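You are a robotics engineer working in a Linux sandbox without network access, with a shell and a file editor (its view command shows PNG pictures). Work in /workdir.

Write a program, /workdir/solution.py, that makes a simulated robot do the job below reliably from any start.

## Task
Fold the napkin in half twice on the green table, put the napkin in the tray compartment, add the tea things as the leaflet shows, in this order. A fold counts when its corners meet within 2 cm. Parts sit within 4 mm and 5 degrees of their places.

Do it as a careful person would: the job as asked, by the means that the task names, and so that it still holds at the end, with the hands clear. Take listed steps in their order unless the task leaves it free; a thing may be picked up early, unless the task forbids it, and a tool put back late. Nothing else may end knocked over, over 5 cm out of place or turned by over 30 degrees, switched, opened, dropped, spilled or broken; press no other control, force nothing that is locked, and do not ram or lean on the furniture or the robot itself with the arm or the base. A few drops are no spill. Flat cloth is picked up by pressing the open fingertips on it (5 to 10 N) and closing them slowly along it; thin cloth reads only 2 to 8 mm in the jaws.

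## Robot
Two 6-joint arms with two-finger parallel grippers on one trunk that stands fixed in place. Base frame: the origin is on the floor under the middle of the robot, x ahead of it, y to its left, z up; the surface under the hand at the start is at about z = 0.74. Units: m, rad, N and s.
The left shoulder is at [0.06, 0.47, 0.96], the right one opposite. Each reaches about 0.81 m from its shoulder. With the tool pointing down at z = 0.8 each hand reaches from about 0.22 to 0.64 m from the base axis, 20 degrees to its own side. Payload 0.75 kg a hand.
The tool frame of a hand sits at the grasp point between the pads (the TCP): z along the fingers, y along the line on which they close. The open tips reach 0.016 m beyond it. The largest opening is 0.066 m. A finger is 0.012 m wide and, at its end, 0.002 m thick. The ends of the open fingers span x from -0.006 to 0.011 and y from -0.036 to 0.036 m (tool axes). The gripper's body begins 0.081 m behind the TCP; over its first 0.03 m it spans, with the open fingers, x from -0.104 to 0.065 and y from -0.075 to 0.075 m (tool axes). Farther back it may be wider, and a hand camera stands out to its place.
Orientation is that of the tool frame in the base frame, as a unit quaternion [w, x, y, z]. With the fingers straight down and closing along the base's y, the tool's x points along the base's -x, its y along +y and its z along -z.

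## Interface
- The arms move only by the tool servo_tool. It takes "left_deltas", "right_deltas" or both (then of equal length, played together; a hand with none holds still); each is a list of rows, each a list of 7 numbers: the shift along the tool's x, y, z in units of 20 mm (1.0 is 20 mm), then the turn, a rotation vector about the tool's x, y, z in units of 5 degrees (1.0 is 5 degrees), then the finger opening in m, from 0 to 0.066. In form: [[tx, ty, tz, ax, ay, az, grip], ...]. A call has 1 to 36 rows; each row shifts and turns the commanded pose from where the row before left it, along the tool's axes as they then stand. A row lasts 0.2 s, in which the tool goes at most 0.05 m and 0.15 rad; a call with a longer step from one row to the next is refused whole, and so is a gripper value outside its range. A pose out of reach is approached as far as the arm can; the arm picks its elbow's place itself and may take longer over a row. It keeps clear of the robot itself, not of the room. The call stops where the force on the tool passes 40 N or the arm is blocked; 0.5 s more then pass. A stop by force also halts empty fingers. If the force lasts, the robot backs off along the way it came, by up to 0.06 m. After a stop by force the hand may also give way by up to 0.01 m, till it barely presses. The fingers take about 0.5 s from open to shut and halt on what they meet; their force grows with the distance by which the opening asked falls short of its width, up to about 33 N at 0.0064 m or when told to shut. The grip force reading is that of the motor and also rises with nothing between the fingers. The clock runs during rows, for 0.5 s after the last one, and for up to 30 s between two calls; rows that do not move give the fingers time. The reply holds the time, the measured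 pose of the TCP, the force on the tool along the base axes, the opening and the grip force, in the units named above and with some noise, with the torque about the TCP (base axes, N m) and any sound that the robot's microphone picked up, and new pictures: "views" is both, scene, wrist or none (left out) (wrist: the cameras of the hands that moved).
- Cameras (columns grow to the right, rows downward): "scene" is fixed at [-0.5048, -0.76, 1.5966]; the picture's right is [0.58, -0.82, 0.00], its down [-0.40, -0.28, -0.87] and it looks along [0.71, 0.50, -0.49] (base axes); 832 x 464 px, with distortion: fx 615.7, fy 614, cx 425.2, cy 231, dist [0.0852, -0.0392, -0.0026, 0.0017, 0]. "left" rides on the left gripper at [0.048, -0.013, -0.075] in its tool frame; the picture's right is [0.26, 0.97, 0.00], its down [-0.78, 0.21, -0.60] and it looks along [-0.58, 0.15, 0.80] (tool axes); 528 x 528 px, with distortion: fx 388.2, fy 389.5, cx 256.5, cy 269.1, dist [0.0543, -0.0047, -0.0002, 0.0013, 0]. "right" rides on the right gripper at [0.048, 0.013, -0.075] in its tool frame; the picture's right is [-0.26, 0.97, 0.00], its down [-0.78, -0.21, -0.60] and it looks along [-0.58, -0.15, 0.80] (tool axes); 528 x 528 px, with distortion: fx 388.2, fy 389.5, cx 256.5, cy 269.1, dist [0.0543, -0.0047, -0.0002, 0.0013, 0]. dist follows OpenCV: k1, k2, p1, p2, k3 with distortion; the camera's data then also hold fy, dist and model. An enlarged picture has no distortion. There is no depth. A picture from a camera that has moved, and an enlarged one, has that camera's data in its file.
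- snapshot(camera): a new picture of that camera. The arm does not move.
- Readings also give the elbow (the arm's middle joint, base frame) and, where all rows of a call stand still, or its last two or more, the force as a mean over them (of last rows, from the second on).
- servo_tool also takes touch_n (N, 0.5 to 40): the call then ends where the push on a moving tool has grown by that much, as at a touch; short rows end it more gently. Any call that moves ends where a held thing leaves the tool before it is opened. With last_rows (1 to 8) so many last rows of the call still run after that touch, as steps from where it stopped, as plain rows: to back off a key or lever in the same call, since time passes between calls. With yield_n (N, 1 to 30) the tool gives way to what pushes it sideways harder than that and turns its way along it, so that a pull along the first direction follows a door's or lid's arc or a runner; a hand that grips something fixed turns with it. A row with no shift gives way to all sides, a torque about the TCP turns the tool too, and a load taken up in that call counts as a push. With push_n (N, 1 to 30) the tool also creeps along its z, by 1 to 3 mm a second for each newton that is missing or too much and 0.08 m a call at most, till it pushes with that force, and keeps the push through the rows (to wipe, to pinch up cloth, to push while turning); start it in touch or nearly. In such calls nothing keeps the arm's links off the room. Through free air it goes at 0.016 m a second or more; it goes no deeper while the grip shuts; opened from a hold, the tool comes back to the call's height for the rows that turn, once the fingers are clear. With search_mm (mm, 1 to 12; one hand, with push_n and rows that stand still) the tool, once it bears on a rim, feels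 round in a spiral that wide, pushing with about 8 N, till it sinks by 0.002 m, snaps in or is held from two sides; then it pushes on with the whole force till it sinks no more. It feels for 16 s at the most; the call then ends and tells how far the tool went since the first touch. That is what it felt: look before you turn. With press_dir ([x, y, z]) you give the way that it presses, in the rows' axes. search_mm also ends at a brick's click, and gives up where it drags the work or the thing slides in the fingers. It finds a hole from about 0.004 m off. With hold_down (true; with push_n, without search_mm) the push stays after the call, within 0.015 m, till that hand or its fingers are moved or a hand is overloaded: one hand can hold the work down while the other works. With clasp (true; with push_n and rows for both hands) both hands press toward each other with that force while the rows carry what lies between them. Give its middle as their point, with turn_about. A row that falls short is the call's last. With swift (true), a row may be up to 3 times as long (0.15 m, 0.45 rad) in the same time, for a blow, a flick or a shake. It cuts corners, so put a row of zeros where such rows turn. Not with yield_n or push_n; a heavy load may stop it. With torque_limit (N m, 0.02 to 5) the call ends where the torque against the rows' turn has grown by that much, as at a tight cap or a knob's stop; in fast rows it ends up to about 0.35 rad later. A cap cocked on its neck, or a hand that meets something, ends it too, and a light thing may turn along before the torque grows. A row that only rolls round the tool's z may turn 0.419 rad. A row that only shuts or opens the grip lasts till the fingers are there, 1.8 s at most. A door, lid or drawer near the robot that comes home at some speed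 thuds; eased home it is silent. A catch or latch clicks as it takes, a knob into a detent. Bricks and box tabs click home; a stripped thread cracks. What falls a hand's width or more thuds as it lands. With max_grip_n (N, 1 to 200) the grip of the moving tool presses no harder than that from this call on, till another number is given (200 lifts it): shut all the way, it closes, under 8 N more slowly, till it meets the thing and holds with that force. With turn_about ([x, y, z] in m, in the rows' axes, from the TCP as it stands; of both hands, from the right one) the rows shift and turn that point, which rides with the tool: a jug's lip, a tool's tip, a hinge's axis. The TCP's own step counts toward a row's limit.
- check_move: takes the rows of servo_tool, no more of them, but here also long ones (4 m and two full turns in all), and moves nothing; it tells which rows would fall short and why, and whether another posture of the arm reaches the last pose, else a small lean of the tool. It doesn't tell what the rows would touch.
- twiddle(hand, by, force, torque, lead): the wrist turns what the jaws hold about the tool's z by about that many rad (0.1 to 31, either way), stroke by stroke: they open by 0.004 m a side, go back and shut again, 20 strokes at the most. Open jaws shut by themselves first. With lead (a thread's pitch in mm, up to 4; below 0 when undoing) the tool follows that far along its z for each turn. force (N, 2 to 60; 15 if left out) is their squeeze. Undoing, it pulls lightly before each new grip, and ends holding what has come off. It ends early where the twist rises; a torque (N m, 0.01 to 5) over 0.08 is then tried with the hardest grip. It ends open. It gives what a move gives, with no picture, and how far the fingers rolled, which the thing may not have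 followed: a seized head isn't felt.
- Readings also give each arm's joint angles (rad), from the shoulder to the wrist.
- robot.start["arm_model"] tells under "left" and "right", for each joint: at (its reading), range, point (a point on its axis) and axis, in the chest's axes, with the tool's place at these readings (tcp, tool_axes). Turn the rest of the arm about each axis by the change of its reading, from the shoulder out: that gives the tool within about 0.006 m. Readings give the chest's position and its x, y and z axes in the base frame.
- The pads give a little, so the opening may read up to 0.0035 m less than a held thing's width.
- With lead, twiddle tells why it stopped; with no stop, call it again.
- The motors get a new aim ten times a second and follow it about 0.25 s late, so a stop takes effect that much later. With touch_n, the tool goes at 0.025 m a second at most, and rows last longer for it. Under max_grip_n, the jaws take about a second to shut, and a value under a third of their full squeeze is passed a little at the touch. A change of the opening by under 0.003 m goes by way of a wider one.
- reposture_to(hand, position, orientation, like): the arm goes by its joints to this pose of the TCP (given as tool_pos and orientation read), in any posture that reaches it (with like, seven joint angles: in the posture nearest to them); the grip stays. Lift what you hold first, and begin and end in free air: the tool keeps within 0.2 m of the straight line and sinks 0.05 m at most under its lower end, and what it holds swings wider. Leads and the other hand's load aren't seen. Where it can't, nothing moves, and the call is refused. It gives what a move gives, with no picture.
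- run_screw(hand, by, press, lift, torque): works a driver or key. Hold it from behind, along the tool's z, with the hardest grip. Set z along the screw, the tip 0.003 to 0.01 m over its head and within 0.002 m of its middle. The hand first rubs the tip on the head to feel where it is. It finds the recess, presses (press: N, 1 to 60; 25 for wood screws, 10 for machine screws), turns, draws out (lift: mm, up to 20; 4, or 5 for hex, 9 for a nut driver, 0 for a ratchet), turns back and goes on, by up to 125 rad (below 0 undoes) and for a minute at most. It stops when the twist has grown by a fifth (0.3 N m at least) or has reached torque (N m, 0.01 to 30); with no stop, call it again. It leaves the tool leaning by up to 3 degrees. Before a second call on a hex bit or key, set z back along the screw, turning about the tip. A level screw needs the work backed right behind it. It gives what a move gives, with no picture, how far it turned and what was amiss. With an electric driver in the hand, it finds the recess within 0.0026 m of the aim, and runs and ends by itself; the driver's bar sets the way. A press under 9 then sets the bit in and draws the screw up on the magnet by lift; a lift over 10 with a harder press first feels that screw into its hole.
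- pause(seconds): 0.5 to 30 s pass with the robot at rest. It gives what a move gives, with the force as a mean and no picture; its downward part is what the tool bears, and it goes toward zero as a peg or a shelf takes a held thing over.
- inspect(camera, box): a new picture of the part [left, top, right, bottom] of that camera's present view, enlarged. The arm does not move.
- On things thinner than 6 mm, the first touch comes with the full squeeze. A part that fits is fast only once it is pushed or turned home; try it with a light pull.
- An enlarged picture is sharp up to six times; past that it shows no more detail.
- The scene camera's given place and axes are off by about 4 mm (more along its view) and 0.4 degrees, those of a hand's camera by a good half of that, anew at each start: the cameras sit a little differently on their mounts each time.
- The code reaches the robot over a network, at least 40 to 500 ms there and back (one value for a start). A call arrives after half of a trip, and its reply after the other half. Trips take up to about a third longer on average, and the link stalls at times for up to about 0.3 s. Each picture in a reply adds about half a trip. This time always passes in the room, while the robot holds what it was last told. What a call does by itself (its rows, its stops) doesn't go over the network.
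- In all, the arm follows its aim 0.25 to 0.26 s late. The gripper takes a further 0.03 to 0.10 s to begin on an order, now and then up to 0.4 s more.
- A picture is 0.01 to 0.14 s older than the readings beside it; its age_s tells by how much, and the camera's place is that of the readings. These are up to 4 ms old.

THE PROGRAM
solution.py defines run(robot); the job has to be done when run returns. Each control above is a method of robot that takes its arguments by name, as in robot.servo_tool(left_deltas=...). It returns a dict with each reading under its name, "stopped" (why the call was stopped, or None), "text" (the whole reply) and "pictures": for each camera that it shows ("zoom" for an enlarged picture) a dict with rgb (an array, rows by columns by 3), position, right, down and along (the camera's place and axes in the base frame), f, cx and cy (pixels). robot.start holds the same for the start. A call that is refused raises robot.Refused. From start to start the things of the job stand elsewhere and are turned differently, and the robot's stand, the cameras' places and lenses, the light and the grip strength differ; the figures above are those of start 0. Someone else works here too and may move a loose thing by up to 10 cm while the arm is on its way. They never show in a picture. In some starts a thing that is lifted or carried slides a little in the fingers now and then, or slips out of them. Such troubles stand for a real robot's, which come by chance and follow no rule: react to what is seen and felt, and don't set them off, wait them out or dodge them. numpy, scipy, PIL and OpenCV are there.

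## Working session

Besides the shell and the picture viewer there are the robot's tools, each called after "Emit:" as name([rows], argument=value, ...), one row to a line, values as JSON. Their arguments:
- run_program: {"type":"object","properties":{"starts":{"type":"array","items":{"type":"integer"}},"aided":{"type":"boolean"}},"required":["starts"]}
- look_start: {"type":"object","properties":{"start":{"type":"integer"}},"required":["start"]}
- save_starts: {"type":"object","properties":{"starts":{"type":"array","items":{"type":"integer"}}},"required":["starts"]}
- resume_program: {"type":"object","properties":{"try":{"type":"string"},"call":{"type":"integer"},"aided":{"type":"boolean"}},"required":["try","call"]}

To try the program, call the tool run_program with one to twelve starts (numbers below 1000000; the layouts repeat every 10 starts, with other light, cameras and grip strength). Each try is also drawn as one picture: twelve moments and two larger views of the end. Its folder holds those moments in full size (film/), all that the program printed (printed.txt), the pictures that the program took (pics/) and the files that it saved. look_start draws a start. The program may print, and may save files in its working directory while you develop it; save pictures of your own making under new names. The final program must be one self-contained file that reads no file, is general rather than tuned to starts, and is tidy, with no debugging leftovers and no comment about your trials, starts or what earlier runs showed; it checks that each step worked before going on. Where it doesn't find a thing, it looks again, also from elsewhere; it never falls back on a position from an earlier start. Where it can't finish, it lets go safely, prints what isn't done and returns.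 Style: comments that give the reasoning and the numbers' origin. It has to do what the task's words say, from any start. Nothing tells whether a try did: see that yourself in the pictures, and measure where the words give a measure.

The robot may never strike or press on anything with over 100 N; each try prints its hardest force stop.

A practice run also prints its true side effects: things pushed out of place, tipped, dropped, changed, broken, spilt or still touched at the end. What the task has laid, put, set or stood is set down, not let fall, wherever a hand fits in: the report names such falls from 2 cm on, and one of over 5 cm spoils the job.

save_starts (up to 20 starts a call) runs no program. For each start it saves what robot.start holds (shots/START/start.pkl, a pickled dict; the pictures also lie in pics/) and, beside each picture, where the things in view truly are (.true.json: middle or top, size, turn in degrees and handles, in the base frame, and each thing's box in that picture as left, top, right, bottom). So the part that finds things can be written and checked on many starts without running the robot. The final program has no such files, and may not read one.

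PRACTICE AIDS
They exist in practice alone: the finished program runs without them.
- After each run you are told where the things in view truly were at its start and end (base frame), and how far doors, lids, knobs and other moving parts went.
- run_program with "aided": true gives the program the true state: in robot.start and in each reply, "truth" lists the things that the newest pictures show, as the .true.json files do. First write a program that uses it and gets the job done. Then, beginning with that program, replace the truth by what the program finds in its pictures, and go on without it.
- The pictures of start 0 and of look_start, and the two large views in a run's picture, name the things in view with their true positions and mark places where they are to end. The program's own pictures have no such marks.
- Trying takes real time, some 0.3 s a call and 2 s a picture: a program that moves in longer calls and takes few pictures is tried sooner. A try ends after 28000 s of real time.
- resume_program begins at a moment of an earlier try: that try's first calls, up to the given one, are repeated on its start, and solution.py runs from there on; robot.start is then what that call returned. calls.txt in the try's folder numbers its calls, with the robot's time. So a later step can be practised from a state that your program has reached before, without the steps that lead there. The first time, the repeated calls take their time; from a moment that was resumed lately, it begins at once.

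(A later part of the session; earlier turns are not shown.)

View /tmp/a.png

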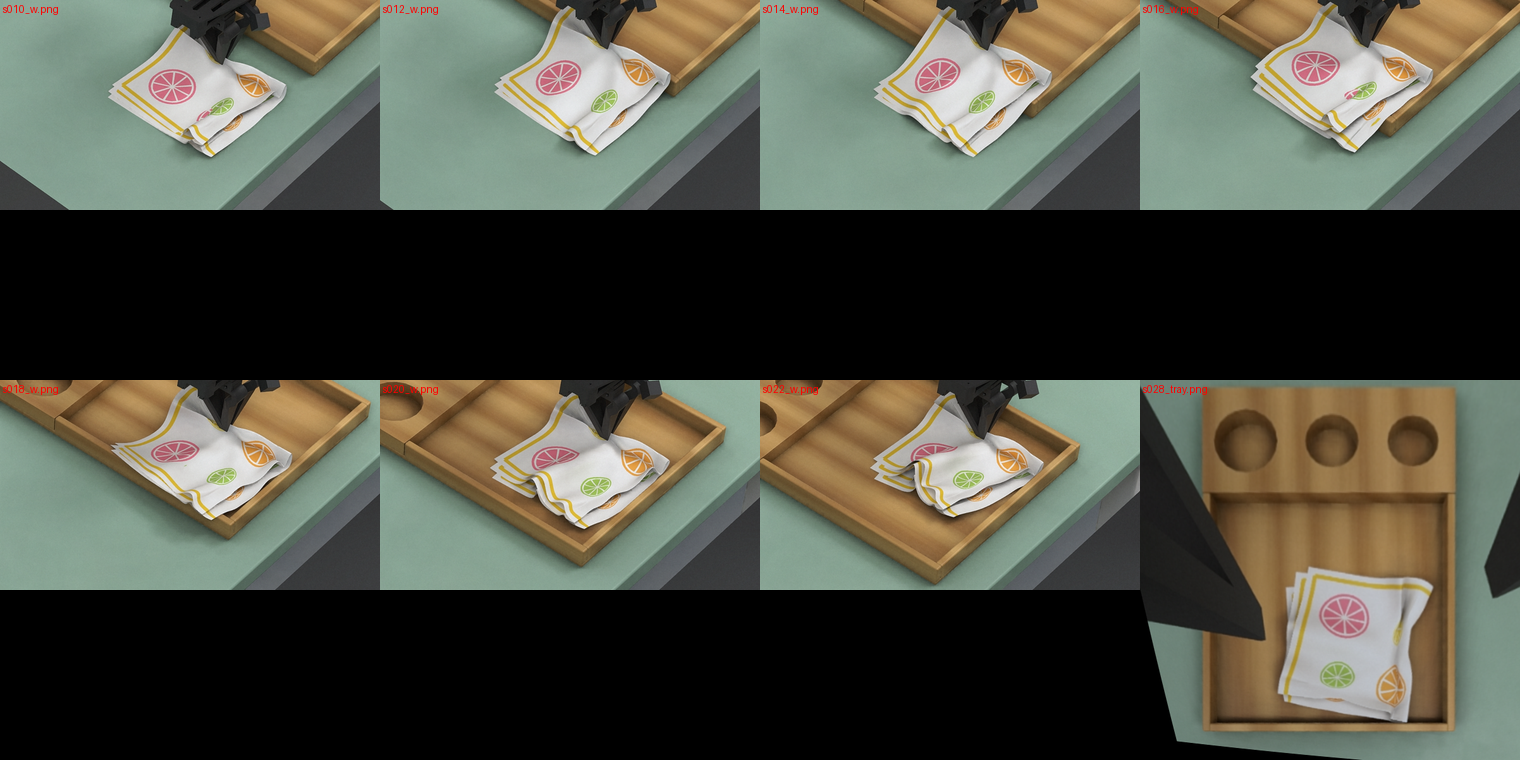

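```bash
cd /workdir/dev; ls; wc -l src/*.py; cat src/a_geom.py src/b_arm.py
```

```text
M.npy
cal.py
cl.py
corners.py
dbg.py
e1.py
e10b.py
e11b.py
e12b.py
e13b.py
e14b.py
e15b.py
e16b.py
e17b.py
e18b.py
e19b.py
e2.py
e20b.py
e3.py
e4.py
e5.py
e6.py
e7.py
e8.py
e9b.py
fit.py
hooks.py
last.sh
lib.py
lib0.py
logs.sh
mk.sh
mont.py
off.py
src
tp.pkl
truepose.py
var.sh
  144 src/a_geom.py
  358 src/b_arm.py
  177 src/c_calib.py
  145 src/d_see.py
   56 src/e_tray.py
  241 src/f_napkin.py
 1121 total
import cv2
import numpy as np

UP = np.array([0.0, 0.0, 1.0])
OPEN = 0.066                     # the largest opening of the jaws
TIP = np.array([0.003, 0.0, 0.016])  # midway between the fingers' ends, in tool axes
SIDE = {"left": 1.0, "right": -1.0}


class Trouble(Exception):
    """A step could not be done; the text says which and why."""


# ---------------------------------------------------------------- geometry

def norm(v):
    return float(np.linalg.norm(v))


def unit(v):
    return v / np.maximum(np.linalg.norm(v, axis=-1, keepdims=True), 1e-12)


def turn(vector):
    """The rotation matrix of a rotation vector."""
    return cv2.Rodrigues(np.asarray(vector, float))[0]


def turn_of(matrix):
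    """The rotation vector of a rotation matrix."""
    return cv2.Rodrigues(np.ascontiguousarray(matrix))[0].ravel()


def along(degrees):
    return np.array([np.cos(np.radians(degrees)), np.sin(np.radians(degrees)), 0.0])


def bearing(v):
    return float(np.degrees(np.arctan2(v[1], v[0])))


def wrap(degrees, period=360.0):
    return (degrees + period / 2) % period - period / 2


def at_height(point, z):
    return np.array([point[0], point[1], z], float)


def attitude(heading, lean=0.0):
    """Tool axes for fingers that point down, lean toward the heading and close across it.

    The hand's camera then looks toward the heading, too. Both are in degrees."""
    return turn(UP * np.radians(heading)) @ turn([0, -np.radians(lean), 0]) @ np.diag([-1.0, 1, -1])


def best_fit(misfit, x, tolerance, rounds=6, prior=None, spread=None):
    """Gauss-Newton fit in which misfits far beyond the tolerance count ever less.

    The parameters are drawn toward prior (the first guess if left out) by their spread."""
    x = np.array(x, float)
    prior = x.copy() if prior is None else prior
    pull = np.ones(len(x)) if spread is None else np.asarray(spread, float) ** -2.0
    for _ in range(rounds):
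        now = misfit(x)
        slopes = np.array([(misfit(x + step) - now) / 1e-5 for step in 1e-5 * np.eye(len(x))])
        weights = 1 / (1 + (now / max(tolerance, 1.5 * np.median(np.abs(now)))) ** 2)
        x -= np.linalg.solve(slopes * weights @ slopes.T + np.diag(pull),
                             slopes * weights @ now + pull * (x - prior))
    return x


class Grid:
    """A level raster on which pictures are laid out as if seen from straight above."""

    def __init__(self, middle, half, step):
        self.step, self.size = step, int(round(2 * half / step)) + 1
        self.origin = np.asarray(middle, float) - [half, half, 0]

    def point(self, cell):
        cell = np.asarray(cell, float)
        return self.origin + self.step * np.concatenate([cell, 0 * cell[..., :1]], -1)

    def cell(self, point):
        return (np.asarray(point)[..., :2] - self.origin[:2]) / self.step

    def points(self):
        return self.point(np.stack(np.meshgrid(*[np.arange(self.size)] * 2), -1))

    def disc(self, diameter):
        size = int(diameter / self.step) | 1
        return cv2.getStructuringElement(cv2.MORPH_ELLIPSE, (size, size))


class View:
    """A picture, its lens, and its camera's pose both as read and as corrected."""

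    def __init__(self, camera, picture):
        self.camera = camera
        self.rgb = np.asarray(picture["rgb"], np.float32)
        self.focal = np.array([picture["f"], picture.get("fy", picture["f"])], float)
        self.centre = np.array([picture["cx"], picture["cy"]], float)
        self.dist = np.array(picture.get("dist", np.zeros(5)), float)
        u, _, v = np.linalg.svd(np.array([picture[k] for k in ("right", "down", "along")], float).T)
        self.read = (np.array(picture["position"], float), u @ v)
        self.place, self.axes = self.read
        self.joints = None       # of the arm that carries the camera
        self.clear = np.ones(self.rgb.shape[:2], np.float32)  # 0 where the robot hides the view

    def balance(self, white):
        """Take out the colour cast. The 8 keeps the grain of dark pixels out of the logarithms."""
        self.rgb = self.rgb / white
        self.logs = np.log(cv2.GaussianBlur(self.rgb, (0, 0), 0.7) + 8)
        self.hues = None

    def project(self, points, pose=None):
        place, axes = pose or (self.place, self.axes)
        c = (np.asarray(points, float) - place) @ axes
        x, y = (c[..., k] / np.maximum(c[..., 2], 1e-3) for k in (0, 1))
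        k1, k2, p1, p2, k3 = self.dist
        r2 = np.minimum(x * x + y * y, 1.5)  # the lens formula only holds inside the picture
        radial = 1 + r2 * (k1 + r2 * (k2 + r2 * k3))
        xc, yc = np.clip(x, -1.3, 1.3), np.clip(y, -1.3, 1.3)
        u = x * radial + 2 * p1 * xc * yc + p2 * (r2 + 2 * xc * xc)
        v = y * radial + 2 * p2 * xc * yc + p1 * (r2 + 2 * yc * yc)
        return np.stack([u, v], -1) * self.focal + self.centre

    def sample(self, pixels, image=None):
        """The image's values at a 2-d array of pixels; 0 outside the picture."""
        pixels = np.clip(pixels, -9999, 9999).astype(np.float32)
        return cv2.remap(self.rgb if image is None else image, pixels, None, cv2.INTER_LINEAR)

    def from_above(self, grid):
        """The picture laid out on the grid, and which cells it really shows."""
        pixels = self.project(grid.points())
        return self.sample(pixels), self.sample(pixels, self.clear) > 0.99

    def normals(self, points, tangents, pose=None):
        """Pixels of outline points, and the directions across the outline there."""
        pixels = self.project(points, pose)
        run = unit(self.project(points + 1e-4 * unit(tangents), pose) - pixels)
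        return pixels, np.stack([-run[..., 1], run[..., 0]], -1)


# ---------------------------------------------------------------- one arm

# A finger's corners in tool axes, y counted from the jaw's face, and boxes round the hand's
# rail, body and two cameras. They come from the robot's description and from pictures.
FINGER = 1e-3 * np.array([[8.1, 0, 15.7], [8.1, 2.9, 15.7], [-1.6, 0, 15.7], [-1.6, 2.9, 15.7],
                          [12.1, 11.5, -4.5], [12.1, 0, -4.5], [-8.8, 0, -4.5],
                          [22, 31, -50], [22, 8, -50], [-25, 6, -50], [-25, 31, -50]])
HAND = 1e-3 * np.array([[[-25, -75, -111], [25, 75, -75]], [[-38, -38, -230], [38, 38, -81]],
                        [[25, -32, -125], [68, 32, -68]], [[-125, -45, -155], [-25, 45, -85]]])


def box_corners(low, high):
    return np.array([[x, y, z] for x in (low[0], high[0]) for y in (low[1], high[1]) for z in (low[2], high[2])])


class Arm:
    """An arm's kinematics, the errors of its readings and the play that friction gives it."""

    JOINTS = [0, 1, 3, 4, 5, 6]  # of the seven angles that are read, the third is always 0
    # Likely sizes of the errors, after the robot's description: six joint zeros (rad), sag of
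    # four joints (rad per m of lever), and the camera's shift (m) and turn (rad) on its mount.
    SPREAD = np.r_[0.02, 0.015, 0.015, 0.05, 0.04, 0.06, [0.02] * 4, [0.003] * 3, [0.005] * 3]
    # N m per rad, from how the force reading grows as the command sinks into the table.
    STIFFNESS = np.array([230.0, 230, 230, 80, 80, 80])

    def __init__(self, name, start):
        self.name = name
        model = start["arm_model"][name]
        chest = np.round(start["chest position"], 3)  # the trunk stands upright and still
        self.zero = np.array(model["at"])[self.JOINTS]
        self.limits = np.array(model["range"])[self.JOINTS]
        self.pivots = np.array(model["point"])[self.JOINTS] + chest
        self.hinges = unit(np.array(model["axis"])[self.JOINTS])
        self.tcp = np.array(model["tcp"]) + chest
        u, _, v = np.linalg.svd(np.array(model["tool_axes"]).T)
        self.tool_axes = u @ v
        self.shoulder = self.pivots[1]
        self.errors = np.zeros(len(self.SPREAD))
        self.push = 0.0          # the force with which the tool is to press down
        self.bias = np.zeros(6)  # by how much commands have to differ from the angles wanted
        self.update(start)
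        self.grip = OPEN if self.width > 0.06 else self.width
        self.restart(*self.chain(self.joints - self.droop(self.joints))[:2])

    def update(self, reply):
        self.width = float(reply[self.name + "_grip_width"])
        self.squeeze = float(reply[self.name + "_grip_force"])
        self.force = np.array(reply[self.name + "_force"], float)
        self.elbow = np.array(reply[self.name + "_elbow"], float)
        # The angles are rounded to 1 mrad, the position to 0.1 mm, so the latter refines them.
        joints = np.array(reply[self.name + "_joint angles"], float)[self.JOINTS]
        position, _, jacobian = self.chain(joints)
        self.joints = joints + np.linalg.pinv(jacobian[:3]) @ (reply[self.name + "_tool_pos"] - position)

    def chain(self, joints):
        """The tool's position, axes and Jacobian at these angles."""
        rotation, shift, hinges, pivots = np.eye(3), np.zeros(3), [], []
        for hinge, pivot, angle in zip(self.hinges, self.pivots, joints - self.zero):
            hinges.append(rotation @ hinge)
            pivots.append(rotation @ pivot + shift)
            step = turn(hinge * angle)
            shift = shift + rotation @ (pivot - step @ pivot)
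            rotation = rotation @ step
        position = rotation @ self.tcp + shift
        jacobian = np.hstack([np.cross(hinges, position - np.array(pivots)), hinges]).T
        return position, rotation @ self.tool_axes, jacobian

    def solve(self, position, axes, joints):
        """The angles, near the given ones, that put the tool at this pose."""
        for _ in range(60):
            p, r, jacobian = self.chain(joints)
            miss = np.r_[position - p, turn_of(axes @ r.T)]
            if norm(miss) < 3e-5:
                return joints
            step = np.linalg.solve(jacobian.T @ jacobian + 1e-6 * np.eye(6), jacobian.T @ miss)
            joints = joints + step * min(1.0, 0.4 / norm(step))
        raise Trouble(f"the {self.name} hand can't reach {np.round(position, 3)}")

    def misread(self, joints, errors=None):
        """By how much the true angles exceed these readings."""
        errors = self.errors if errors is None else errors
        return errors[:6] - np.r_[0, errors[6:10], 0] * self.chain(joints)[2][2]

    def pose(self, joints=None, errors=None):
        """Where the tool truly is."""
        joints = self.joints if joints is None else joints
        return self.chain(joints + self.misread(joints, errors))[:2]

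    def mount(self, view, errors=None):
        """The camera's true place and axes in the tool's frame."""
        errors = self.errors if errors is None else errors
        p, r, _ = self.chain(view.joints)
        return r.T @ (view.read[0] - p) + errors[10:13], turn(errors[13:]) @ r.T @ view.read[1]

    def camera_pose(self, view, errors=None):
        p, r = self.pose(view.joints, errors)
        place, axes = self.mount(view, errors)
        return p + r @ place, r @ axes

    def fingers(self):
        """The corners of both fingers."""
        p, r = self.pose()
        return [p + ((FINGER + [0, self.width / 2, 0]) * [1, side, 1]) @ r.T for side in (1, -1)]

    def links(self):
        """The corners of boxes round the hand's body and round the forearm."""
        p, r = self.pose()
        cube = box_corners(-0.035 * np.ones(3), 0.035 * np.ones(3))
        return [p + box_corners(*box) @ r.T for box in HAND] + [np.r_[p - 0.2 * r[:, 2] + cube, self.elbow + cube]]

    def outward(self, point):
        """The heading from the shoulder to this point."""
        return bearing(np.asarray(point)[:2] - self.shoulder[:2])

    def reaches(self, position, axes):
        """Whether the pose is reached 0.04 rad off the joints' ends and with a bent elbow."""
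        wrist = position - 0.2 * axes[:, 2]  # the wrist's centre is 0.2 m behind the TCP
        if not 0.17 < norm(wrist - self.shoulder) < 0.594:  # 0.606 m with the arm stretched
            return False
        seed = np.array([0, 0.6, 1.3, 0, 1.3, 0.0])
        seed[0] = self.hinges[0, 2] * np.radians(self.outward(wrist))
        seed[5] = self.hinges[0, 2] * np.radians(wrap(self.outward(wrist) + 90 - bearing(axes[:, 1])))
        try:
            joints = self.solve(position, axes, seed)
        except Trouble:
            return False
        joints = joints - self.misread(joints)
        inside = (joints > self.limits[:, 0] + 0.04) & (joints < self.limits[:, 1] - 0.04)
        return bool(inside.all() and joints[4] > 0.25)  # a straight wrist is singular

    def least_lean(self, points, heading, offset=TIP):
        """The smallest lean with which the tool's point at offset reaches all points, or None."""
        for lean in range(0, 66, 3):
            axes = attitude(heading, lean)
            if all(self.reaches(p - axes @ offset, axes) for p in points):
                return lean
        return None

    def stretched(self, point, axes, offset=TIP, hinge=None):
        """The pose with the tool's point at offset on this point, tilted as far as reach demands."""
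        outward = np.cross(along(self.outward(point)), UP)
        hinge = outward if hinge is None else hinge * np.sign(hinge @ outward)
        for angle in np.radians(np.arange(0, 46, 2.5)):
            tilted = turn(hinge * angle) @ axes
            if self.reaches(point - tilted @ offset, tilted):
                return point - tilted @ offset, tilted
        raise Trouble(f"the {self.name} hand can't reach {np.round(point, 3)}")

    # A joint only starts to move once its command is ahead of it by its play, and the
    # shoulder also droops under the arm's weight. Both were measured by comparing commands
    # with readings all over the workspace; both grow with the shoulder's lever.

    def droop(self, joints):
        return np.array([0, 0.05 * abs(self.chain(joints)[2][2, 1]), 0, 0, 0, 0])

    def play(self, joints):
        """A sixth less than the measured play, so that corrections don't overshoot."""
        lever = min(abs(self.chain(joints)[2][2, 1]), 0.58)
        return np.array([0.0025, 0.004 + 0.028 * lever, 0.0062, 0.001, 0.003, 0.002])

    def restart(self, position, axes):
        """Take this as the commanded pose, with the joints anywhere in their play."""
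        self.command = (position, axes)
        self.aim = self.solve(position, axes, self.joints)
        self.goal, self.ahead = self.joints, np.zeros(6)

    def settle(self):
        """At rest in free air: plan on from where the arm is, and allow for what it is off."""
        self.goal = self.joints
        self.bias = self.aim - self.goal + self.droop(self.goal) - self.ahead * self.play(self.goal)

    def command_for(self, position, axes):
        """The pose to command next, so that the tool truly gets to the given one."""
        misread = self.misread(self.goal)
        goal = self.solve(position, axes, self.goal + misread) - misread
        # The play is crossed within two encoder counts (3 mrad) of a joint's turning back.
        self.ahead = np.clip(self.ahead + (goal - self.goal) / 0.0015, -1, 1)
        self.goal = goal
        self.aim = (goal + self.bias - self.droop(goal) + self.ahead * self.play(goal)
                    - self.push * self.chain(goal)[2][2] / self.STIFFNESS)
        return self.chain(self.aim)[:2]


def between(a, b, share):
    """The pose this share of the way from a to b."""
    return a[0] + share * (b[0] - a[0]), a[1] @ turn(share * turn_of(a[1].T @ b[1]))


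def steps_between(a, b, shift, angle):
    return max(1, int(np.ceil(max(norm(b[0] - a[0]) / shift, norm(turn_of(a[1].T @ b[1])) / angle))))


# ---------------------------------------------------------------- the whole robot

class Rig:
    """Moves the hands to true poses and takes pictures with true camera poses."""

    def __init__(self, robot):
        self.robot = robot
        self.left, self.right = Arm("left", robot.start), Arm("right", robot.start)
        self.arms = {"left": self.left, "right": self.right}
        self.scene_errors = np.zeros(6)
        self.scene = View("scene", robot.start["pictures"]["scene"])
        self.table = 0.74        # roughly, as told; the calibration measures it
        self.white = {}          # what white looks like to each camera

    def take(self, reply):
        for arm in self.arms.values():
            arm.update(reply)

    def move(self, paths, speed=0.15, grip=None, rest=0, free=True, **options):
        """Take hands through their lists of poses together; returns why it stopped, if it did.

        grip is the opening to reach by the end. free=False says that the hand ends up touching
        something: the lag is then a push, and must not be taken for an error to correct."""
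        last = {arm: arm.pose(arm.goal) for arm in paths}
        plan = {arm: [arm.command] for arm in paths}
        before = {arm: (arm.goal, arm.ahead, arm.aim) for arm in paths}
        try:
            for poses in zip(*paths.values()):
                goals = dict(zip(paths, poses))
                count = max(steps_between(last[a], goals[a], 0.2 * speed, 0.12) for a in paths)
                for k in range(1, count + 1):
                    elbows = {a: a.goal[2] for a in paths}
                    ends = {a: a.command_for(*between(last[a], goals[a], k / count)) for a in paths}
                    # Crossing the play can make a step too long for one row (0.05 m, 0.15 rad).
                    # A nearly straight elbow has to turn slowly, or its friction reads as a blow.
                    parts = max(max(steps_between(plan[a][-1], ends[a], 0.049, 0.147),
                                    1 + int(abs(a.goal[2] / elbows[a] - 1) / 0.15)) for a in paths)
                    for arm, commands in plan.items():
                        commands += [between(commands[-1], ends[arm], (j + 1) / parts) for j in range(parts)]
                last = goals
        except Trouble:
            for arm in paths:
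                arm.goal, arm.ahead, arm.aim = before[arm]
            raise
        rows = {}
        for arm, commands in plan.items():
            grips = np.linspace(arm.grip, arm.grip if grip is None else grip, len(commands))
            rows[arm] = list(zip(commands, grips))[1:]
            rows[arm] += rows[arm][-1:] * rest
        stopped = self.play(rows, **options)
        if free and not stopped:
            for arm in paths:
                arm.settle()
        return stopped

    def go(self, paths, speed=0.15, **options):
        """Like move, but sees it through: friction, or cloth that settles in the jaws, can
        set off a stop, so it goes on twice more, at half the speed each time."""
        for _ in range(3):
            arm = next(iter(paths))
            way = [arm.pose()] + paths[arm]
            if not self.move(paths, speed, **options):
                return
            here = arm.pose()[0]
            leg = int(np.argmin([norm(a[0] - here) + norm(b[0] - here) - norm(a[0] - b[0])
                                 for a, b in zip(way, way[1:])]))
            paths, speed = {a: path[leg:] for a, path in paths.items()}, speed / 2
        raise Trouble("something is in a hand's way")

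    def play(self, rows, **options):
        """Send rows of (commanded pose, opening), at most 36 in a call."""
        for first in range(0, len(next(iter(rows.values()))), 36):
            deltas, ways = {}, {}
            for arm in rows:
                ways[arm] = [arm.command]
                deltas[arm.name + "_deltas"] = []
                for (position, axes), grip in rows[arm][first:first + 36]:
                    p, r = arm.command
                    row = np.r_[r.T @ (position - p) / 0.02, np.degrees(turn_of(r.T @ axes)) / 5,
                                np.clip(grip, 0, OPEN)]
                    deltas[arm.name + "_deltas"].append(row.round(6).tolist())
                    arm.command, arm.grip = (position, axes), row[6]
                    ways[arm].append(arm.command)
            reply = self.robot.servo_tool(**deltas, **options)
            self.take(reply)
            if reply["stopped"]:
                # The command is now the reading, or lies on its way as far as the tool has got.
                for arm, way in ways.items():
                    if rows[arm][0][1] != rows[arm][-1][1]:
                        arm.grip = arm.width  # the jaws were on their way, too
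                    p, r, _ = arm.chain(arm.joints)
                    near = [between(a, b, s) for a, b in zip(way, way[1:]) for s in np.linspace(0, 1, 11)]
                    if "measured one" in reply["stopped"]:
                        near = [(p, r)]
                    arm.restart(*min(near, key=lambda c: norm(c[0] - p) + 0.1 * norm(turn_of(r.T @ c[1]))))
                return reply["stopped"]
        return None

    def fingers(self, arms, opening, rows=1, rest=2, **options):
        """Bring the jaws to this opening over so many rows, with the arms' command unchanged."""
        return self.play({arm: [(arm.command, g) for g in
                                np.r_[np.linspace(arm.grip, opening, rows + 1)[1:], [opening] * rest]]
                          for arm in arms}, **options)

    def press(self, arms, force, rest=1):
        """Where the tools are, bring their downward push to this force over three rows.

        Each joint is wound up by its own share of the load, so the tool neither tilts nor skids."""
        rows = {arm: [] for arm in arms}
        for arm in arms:
            pose = arm.pose(arm.goal)
            for arm.push in np.linspace(arm.push, force, 4)[1:]:
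                rows[arm].append((arm.command_for(*pose), arm.grip))
            rows[arm] += rows[arm][-1:] * rest
        return self.play(rows)

    def trim(self, goals, within=0.001, tries=4):
        """Repeat the move to a pose in free air until the readings say that the tool is there."""
        for _ in range(tries):
            off = {arm: [goal] for arm, goal in goals.items()
                   if norm((arm.pose()[0] - goal[0]) * [1, 1, 0.5]) > within}
            if not off or self.move(off, speed=0.02, rest=1):
                return

    def park(self, *arms):
        """Raise hands (both, if none is named) out of the way, in front of their shoulders."""
        self.go({arm: [(at_height(arm.shoulder + [0.24, 0, 0], self.table + 0.3), attitude(0))]
                 for arm in arms or self.arms.values()}, speed=0.2)

    def locate(self, view):
        """Give a view its camera's true pose."""
        if view.camera == "scene":
            view.place = view.read[0] + self.scene_errors[:3]
            view.axes = turn(self.scene_errors[3:]) @ view.read[1]
        else:
            view.place, view.axes = self.arms[view.camera].camera_pose(view)

    def look(self, camera, around=None, half=0.2):
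        """A new picture; the scene camera's is enlarged to the square round a point if given."""
        if camera == "scene" and around is not None:
            box = self.scene.project(around + half * np.array([[1, 1, 0], [1, -1, 0], [-1, -1, 0], [-1, 1, 0]]))
            size = np.array(self.scene.rgb.shape[1::-1])
            low = np.clip(box.min(0), 0, size - 60)
            high = np.clip(box.max(0), low + 60, size)
            reply = self.robot.inspect(camera=camera, box=[int(v) for v in (*low, *high)])
            view = View(camera, reply["pictures"]["zoom"])
        else:
            view = View(camera, self.robot.snapshot(camera=camera)["pictures"][camera])
        if camera in self.arms:
            view.joints = self.arms[camera].joints
        view.balance(self.white.get(camera, 1.0))
        self.locate(view)
        self.mask_robot(view)
        return view

    def mask_robot(self, view):
        """Blank what hands and arms hide in the view."""
        for arm in self.arms.values():
            solids = arm.fingers() if arm.name == view.camera else arm.fingers() + arm.links()
            for corners in solids:
                if ((corners - view.place) @ view.axes[:, 2]).min() > 0.01:
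                    hull = cv2.convexHull(view.project(corners).round().astype(np.int32))
                    cv2.fillConvexPoly(view.clear, hull, 0)
                    cv2.polylines(view.clear, [hull], True, 0, 7)
```

```bash
cd /workdir/dev; cat src/f_napkin.py
```

```text
# ---------------------------------------------------------------- the napkin
#
# Pinching crumples this cloth, so corners are never pinched. Both hands pinch the line of the
# fold and lift it until the halves hang side by side, which brings their corners together.
# Then they draw it along while they lower it, so that it comes to lie from the corners on.

NAPKIN = 0.32                            # its side
TOE = np.array([0.008, 0.0, 0.0156])     # the corner of a fingertip that a leaning hand stands on


class Cloth:
    """The smallest rectangle round the napkin, and the views that show it there."""

    def __init__(self, grid, outline, views):
        cell, size, angle = cv2.minAreaRect(outline)
        points, self.views = grid.point(outline), views
        # The far corners are the ones that have to meet, and they lie flat, unlike a fold.
        left, right = (points[np.argsort(points @ along(wrap(angle, 90) + a))[-5:]].mean(0) for a in (45, -45))
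        self.heading = bearing(left - right) - 90 if max(size) * grid.step > 0.25 else wrap(angle, 90)
        self.ahead, self.left = along(self.heading), along(self.heading + 90)
        self.depth, self.width = (np.ptp(points @ way) for way in (self.ahead, self.left))
        self.middle, self.far = grid.point(cell), (left + right) / 2
        self.fill = cv2.contourArea(cv2.convexHull(outline)) / (size[0] * size[1])

    def folds(self):
        """How often it has been neatly folded in half; None if it lies any other way.

        A fold's ridge takes up as much as 3 cm of a half; corners 2 cm apart add 1 cm to it."""
        sides = np.array([self.depth, self.width])
        whole, halved = np.abs(sides - NAPKIN + 0.01) < 0.03, np.abs(sides - NAPKIN / 2 + 0.012) < 0.026
        return int(halved.sum()) if (whole | halved).all() and self.fill > 0.85 else None


def outline_cloth(views, middle):
    """The napkin as these views show it on the level of this point, or None."""
    grid = Grid(middle, 0.33, 0.001)
    pixels = [view.project(grid.points()) for view in views]

    def shown(hues, brightness):
        return np.array([view.sample(p, coloured(view, hues) * view.clear * (view.rgb[..., 1] > brightness)) > 0.5
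                         for view, p in zip(views, pixels)])

    seen = shown(" ".join(HUES), -1)
    ground = cv2.morphologyEx(np.uint8(shown("table wood", 60).any(0)), cv2.MORPH_OPEN, grid.disc(0.006))
    if not ground.any():
        return None
    on_table = cv2.fillConvexPoly(0 * ground, cv2.convexHull(cv2.findNonZero(ground)), 1)
    # What stands up from the table lands elsewhere in each view, so all of them have to agree.
    white = (shown("grey", 100) | ~seen).all(0) * seen.any(0) * on_table
    # Closing bridges the 6 mm stripe that parts the hem from the rest.
    white = cv2.morphologyEx(white, cv2.MORPH_CLOSE, grid.disc(0.014))
    printed = shown("yellow lime pink", 0).any(0)
    best, most = None, 400
    for contour in cv2.findContours(white, cv2.RETR_EXTERNAL, cv2.CHAIN_APPROX_NONE)[0]:
        # The leaflet is white, too, but has far less colour on it.
        if cv2.contourArea(contour) > 4000:
            count = printed[cv2.fillPoly(0 * white, [contour], 1) > 0].sum()
            if count > most:
                best, most = Cloth(grid, contour[:, 0], views), count
    return best


def find_cloth(rig, around):
    """Look at the napkin on the table from both sides, till it is in the middle of the views."""
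    cloth = None
    for aside in ((0, 0, 0), (0.08, 0, 0), (-0.08, 0.1, 0), (0, -0.2, 0)):
        around = cloth.middle if cloth else around + aside
        rig.go({arm: [arm.stretched(around + [-0.05, 0.18 * SIDE[name], 0.24], attitude(-78 * SIDE[name]))]
                for name, arm in rig.arms.items()}, speed=0.2, grip=OPEN, rest=2)
        cloth = outline_cloth([rig.look(name) for name in rig.arms], around)
        if cloth and norm(cloth.middle - around) < 0.05:
            return cloth
    raise Trouble("the napkin was not found")


def find_table_edge(cloth):
    """How near the robot (x) the table is seen to reach in front of the napkin."""
    xs = np.arange(cloth.middle[0] - cloth.depth / 2 - 0.012, 0.1, -0.002)
    points = np.array([[[x, cloth.middle[1] + y, cloth.middle[2]] for y in np.linspace(-0.25, 0.25, 51)] for x in xs])
    green = sum(view.sample(view.project(points), coloured(view, "table") * view.clear * (view.rgb[..., 1] > 70))
                for view in cloth.views)
    return xs[max(np.argmin(np.r_[green.sum(1) > 1.5, False]) - 1, 0)]


def print_shift(cloth, view, point):
    """By how much a hand close above sees the print round a point off where it was surveyed.

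    That is the hand's own error here. None if the print doesn't match: it has been moved."""
    grid = Grid(point, 0.1, 0.001)
    images, seen = (np.array(x) for x in zip(*[v.from_above(grid) for v in cloth.views + [view]]))
    hues = np.array([cv2.GaussianBlur(np.diff(np.log(image + 8)), (0, 0), 1.5) for image in images])
    before = (hues[:-1] * seen[:-1, ..., None]).sum(0) / np.maximum(seen[:-1].sum(0), 1)[..., None]
    inner = np.s_[10:-10, 10:-10]
    usable = seen[-1] & (cv2.erode(np.uint8(seen[:-1].any(0)), grid.disc(0.02)) > 0)
    match = np.nan_to_num(cv2.matchTemplate(np.float32(before), hues[-1][inner], cv2.TM_CCOEFF_NORMED,
                                            mask=np.uint8(usable[inner])), posinf=0, neginf=0)
    _, best, _, cell = cv2.minMaxLoc(cv2.resize(match, None, fx=5, fy=5, interpolation=cv2.INTER_LANCZOS4))
    shift = np.r_[10 - (np.array(cell) - 2) / 5, 0] * grid.step
    NOTE("match", view.camera, best, shift)
    return shift if best > 0.6 and np.abs(shift).max() < 0.009 else None


def on_toe(point, axes):
    return point - axes @ TOE, axes


def pinch(rig, holds, layers):
    """From just above, pinch the cloth at each hand's (point, axes); returns whether all hold."""
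    rig.trim({arm: on_toe(point + 0.008 * UP, axes) for arm, (point, axes) in holds.items()}, 0.001, 3)
    rig.move({arm: [on_toe(*hold)] for arm, hold in holds.items()}, speed=0.03, free=False)
    opening = max(arm.grip for arm in holds)
    for force in (8, 11):
        for _ in range(5):
            rig.press(holds, force)
            # The robot may take the sliding cloth for a thing that is lost, and stop.
            if not rig.fingers(holds, 0, rows=max(1, int(max(arm.width for arm in holds) / 0.0109)), rest=0):
                break
        NOTE("pinch", [(arm.width, arm.squeeze) for arm in holds])
        # A doubled layer reads 1.5 to 1.9 mm in the jaws, two of them 2 to 2.6 mm.
        held = min(arm.width for arm in holds) > (0.0008, 0.00185)[layers - 1]
        if held:
            break
        rig.fingers(holds, opening, rows=4)  # still pressing, which spreads the cloth again
    rig.press(holds, 0, rest=2)
    return held


def fold(rig, cloth, holds, opening, shift, run):
    """Fold along the line through the holds. That line is laid down over the run, shifted by shift.

    Returns False, with the napkin not lifted, if it has been moved or could not be pinched."""
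    def over(height):
        return {arm: [arm.stretched(point + height * UP, axes, TOE, hinge)] for arm, (point, axes) in holds.items()}

    def path(*stations):
        return {arm: [arm.stretched(point + shift + (share - 1) * run + height * UP,
                                    turn(hinge * np.radians(roll)) @ axes, TOE, hinge)
                      for share, height, roll in stations] for arm, (point, axes) in holds.items()}

    hinge = np.cross(UP, unit(run))
    hang = (NAPKIN - opening) / 2 - 0.005  # what lay under and between the fingers is in the jaws
    # The hems have to graze the table till they trail; landing steeply, they fold under.
    # The hands roll over, so that the ridge in their jaws comes to lie as well.
    lift = path((0, hang + 0.018, 25))
    lay = path((0.1, hang + 0.006, 25), (0.46, hang - 0.014, 25), (0.68, hang - 0.04, 25),
               (0.86, 0.048, 25), (1, 0.008, 25))
    leave = path((1.06, 0.04, 25), (1.03, 0.09, 5))

    rig.go(over(0.04), grip=opening, speed=0.1, rest=2)
    for arm, (point, axes) in holds.items():
        error = print_shift(cloth, rig.look(arm.name), point)
        if error is None:
            return False
        holds[arm] = point + error, axes
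    rig.go(over(0.016), speed=0.1, rest=1)
    if not pinch(rig, holds, cloth.folds() + 1):
        rig.go(over(0.06), speed=0.07)
        return False
    rig.go({arm: rise + lift[arm] for arm, rise in over(0.08).items()}, speed=0.07, rest=2)
    NOTE("up", [(arm.width, arm.squeeze) for arm in holds])
    rig.go(lay, speed=0.06, rest=1)
    NOTE("down", [(arm.width, arm.squeeze) for arm in holds])
    rig.fingers(holds, 0.02, rows=2)  # any wider, and the fingers would push the layers apart
    rig.go(leave, speed=0.08)
    return True


def fold_first(rig, cloth):
    """Fold the far half onto the near one; returns where the napkin then is."""
    # The second fold needs both hands on one line, so the half is laid midway between the
    # shoulders, and as near them as the table's edge and the robot's platform (0.31 m) allow.
    end = np.array([max(find_table_edge(cloth) + 0.03, 0.315), 0, rig.table])
    holds = {}
    for name, arm in rig.arms.items():
        point = cloth.middle + SIDE[name] * (cloth.width / 2 - 0.045) * cloth.left
        heading = cloth.heading - 90 * SIDE[name]
        holds[arm] = point, attitude(heading, max(12, arm.least_lean([point + 0.08 * UP], heading) or 0))
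    rig.go({arm: [arm.stretched(point + 0.12 * UP, axes)] for arm, (point, axes) in holds.items()})
    done = fold(rig, cloth, holds, 0.045, end - cloth.middle, -0.27 * cloth.ahead)
    return end + [0.07, 0, 0] if done else cloth.middle


def fold_second(rig, cloth):
    """Fold the left half onto the right one; returns where the napkin then is."""
    far, near = (cloth.far - inset * cloth.ahead for inset in (0.028, 0.122))
    # With 33 degrees more lean, the near hand's camera box fits under the far hand's body.
    lean = min(rig.right.least_lean([far + 0.02 * UP], cloth.heading) or 0, 15)
    holds = {rig.right: (far, attitude(cloth.heading, lean)), rig.left: (near, attitude(cloth.heading, lean + 33))}
    beside = on_toe(near + [0, 0.22, 0.16], holds[rig.left][1])
    rig.go({rig.left: [beside]}, speed=0.2)
    rig.go({rig.right: [rig.right.stretched(far + 0.06 * UP, holds[rig.right][1], TOE, cloth.ahead)]})
    rig.go({rig.left: [on_toe(near + [-0.015, 0, 0.06], holds[rig.left][1])]})
    # Only jaws opened all the way gather up enough of the inner layer to hold it.
    end = np.array([cloth.middle[0], -0.075, rig.table])
    done = fold(rig, cloth, holds, OPEN, end - cloth.middle, -0.23 * cloth.left)
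    p, axes = rig.left.pose()
    rig.go({rig.left: [(p + [-0.015, 0, 0.01], axes), beside]})
    p, axes = rig.right.pose()
    rig.go({rig.right: [(p + [0, -0.12, 0.08], axes)]})
    return end + 0.065 * cloth.left if done else cloth.middle


def fold_napkin(rig, around):
    """Fold the napkin twice; returns it as it then lies."""
    for _ in range(7):
        cloth = find_cloth(rig, around)
        NOTE("cloth", cloth.middle, cloth.heading, cloth.depth, cloth.width, cloth.fill, cloth.folds())
        if cloth.folds() == 2:
            return cloth
        if cloth.folds() is None:
            raise Trouble("the napkin lies neither flat nor neatly folded")
        around = (fold_first, fold_second)[cloth.folds()](rig, cloth)
    raise Trouble("the napkin could not be pinched")


def stow_napkin(rig, cloth):
    """Take the folded napkin by the ridge of its last fold and draw it into the compartment."""
    arm = rig.right
    tray = find_tray(rig)
    ridge = cloth.middle - (cloth.width / 2 - 0.008) * cloth.left

    def held(point, roll):
        return arm.stretched(point, turn(cloth.ahead * np.radians(roll)) @ attitude(cloth.heading), TOE, cloth.ahead)

    rig.go({arm: [held(ridge + 0.06 * UP, 0)]}, grip=0.045, rest=2)
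    print_shift(cloth, rig.look(arm.name), cloth.middle)
    rig.go({arm: [held(ridge + 0.02 * UP, 0)]}, speed=0.1, rest=1)
    pinch(rig, {arm: (ridge + 0.002 * UP, attitude(cloth.heading))}, 1)
    rig.look(arm.name)
    NOTE("ridge", arm.width, arm.squeeze)
    end = tray.point(COMPARTMENT, TRAY_FLOOR) + ridge - cloth.middle
    way = unit(end - ridge)
    # Kept low, most of the napkin stays lying, so that its layers don't fall open.
    rig.go({arm: [held(ridge + 0.02 * way + 0.025 * UP, 35), held(ridge + 0.07 * way + 0.045 * UP, 40),
                  held(end - 0.02 * way + 0.033 * UP, 40), held(end + 0.008 * UP, 35)]}, speed=0.07, rest=1)
    NOTE("down", arm.width, arm.squeeze)
    rig.fingers([arm], 0.016, rows=2)
    rig.go({arm: [held(end + 0.03 * way + 0.04 * UP, 35), held(end + 0.03 * way + 0.12 * UP, 0)]}, speed=0.1)
    return find_tray(rig)
```

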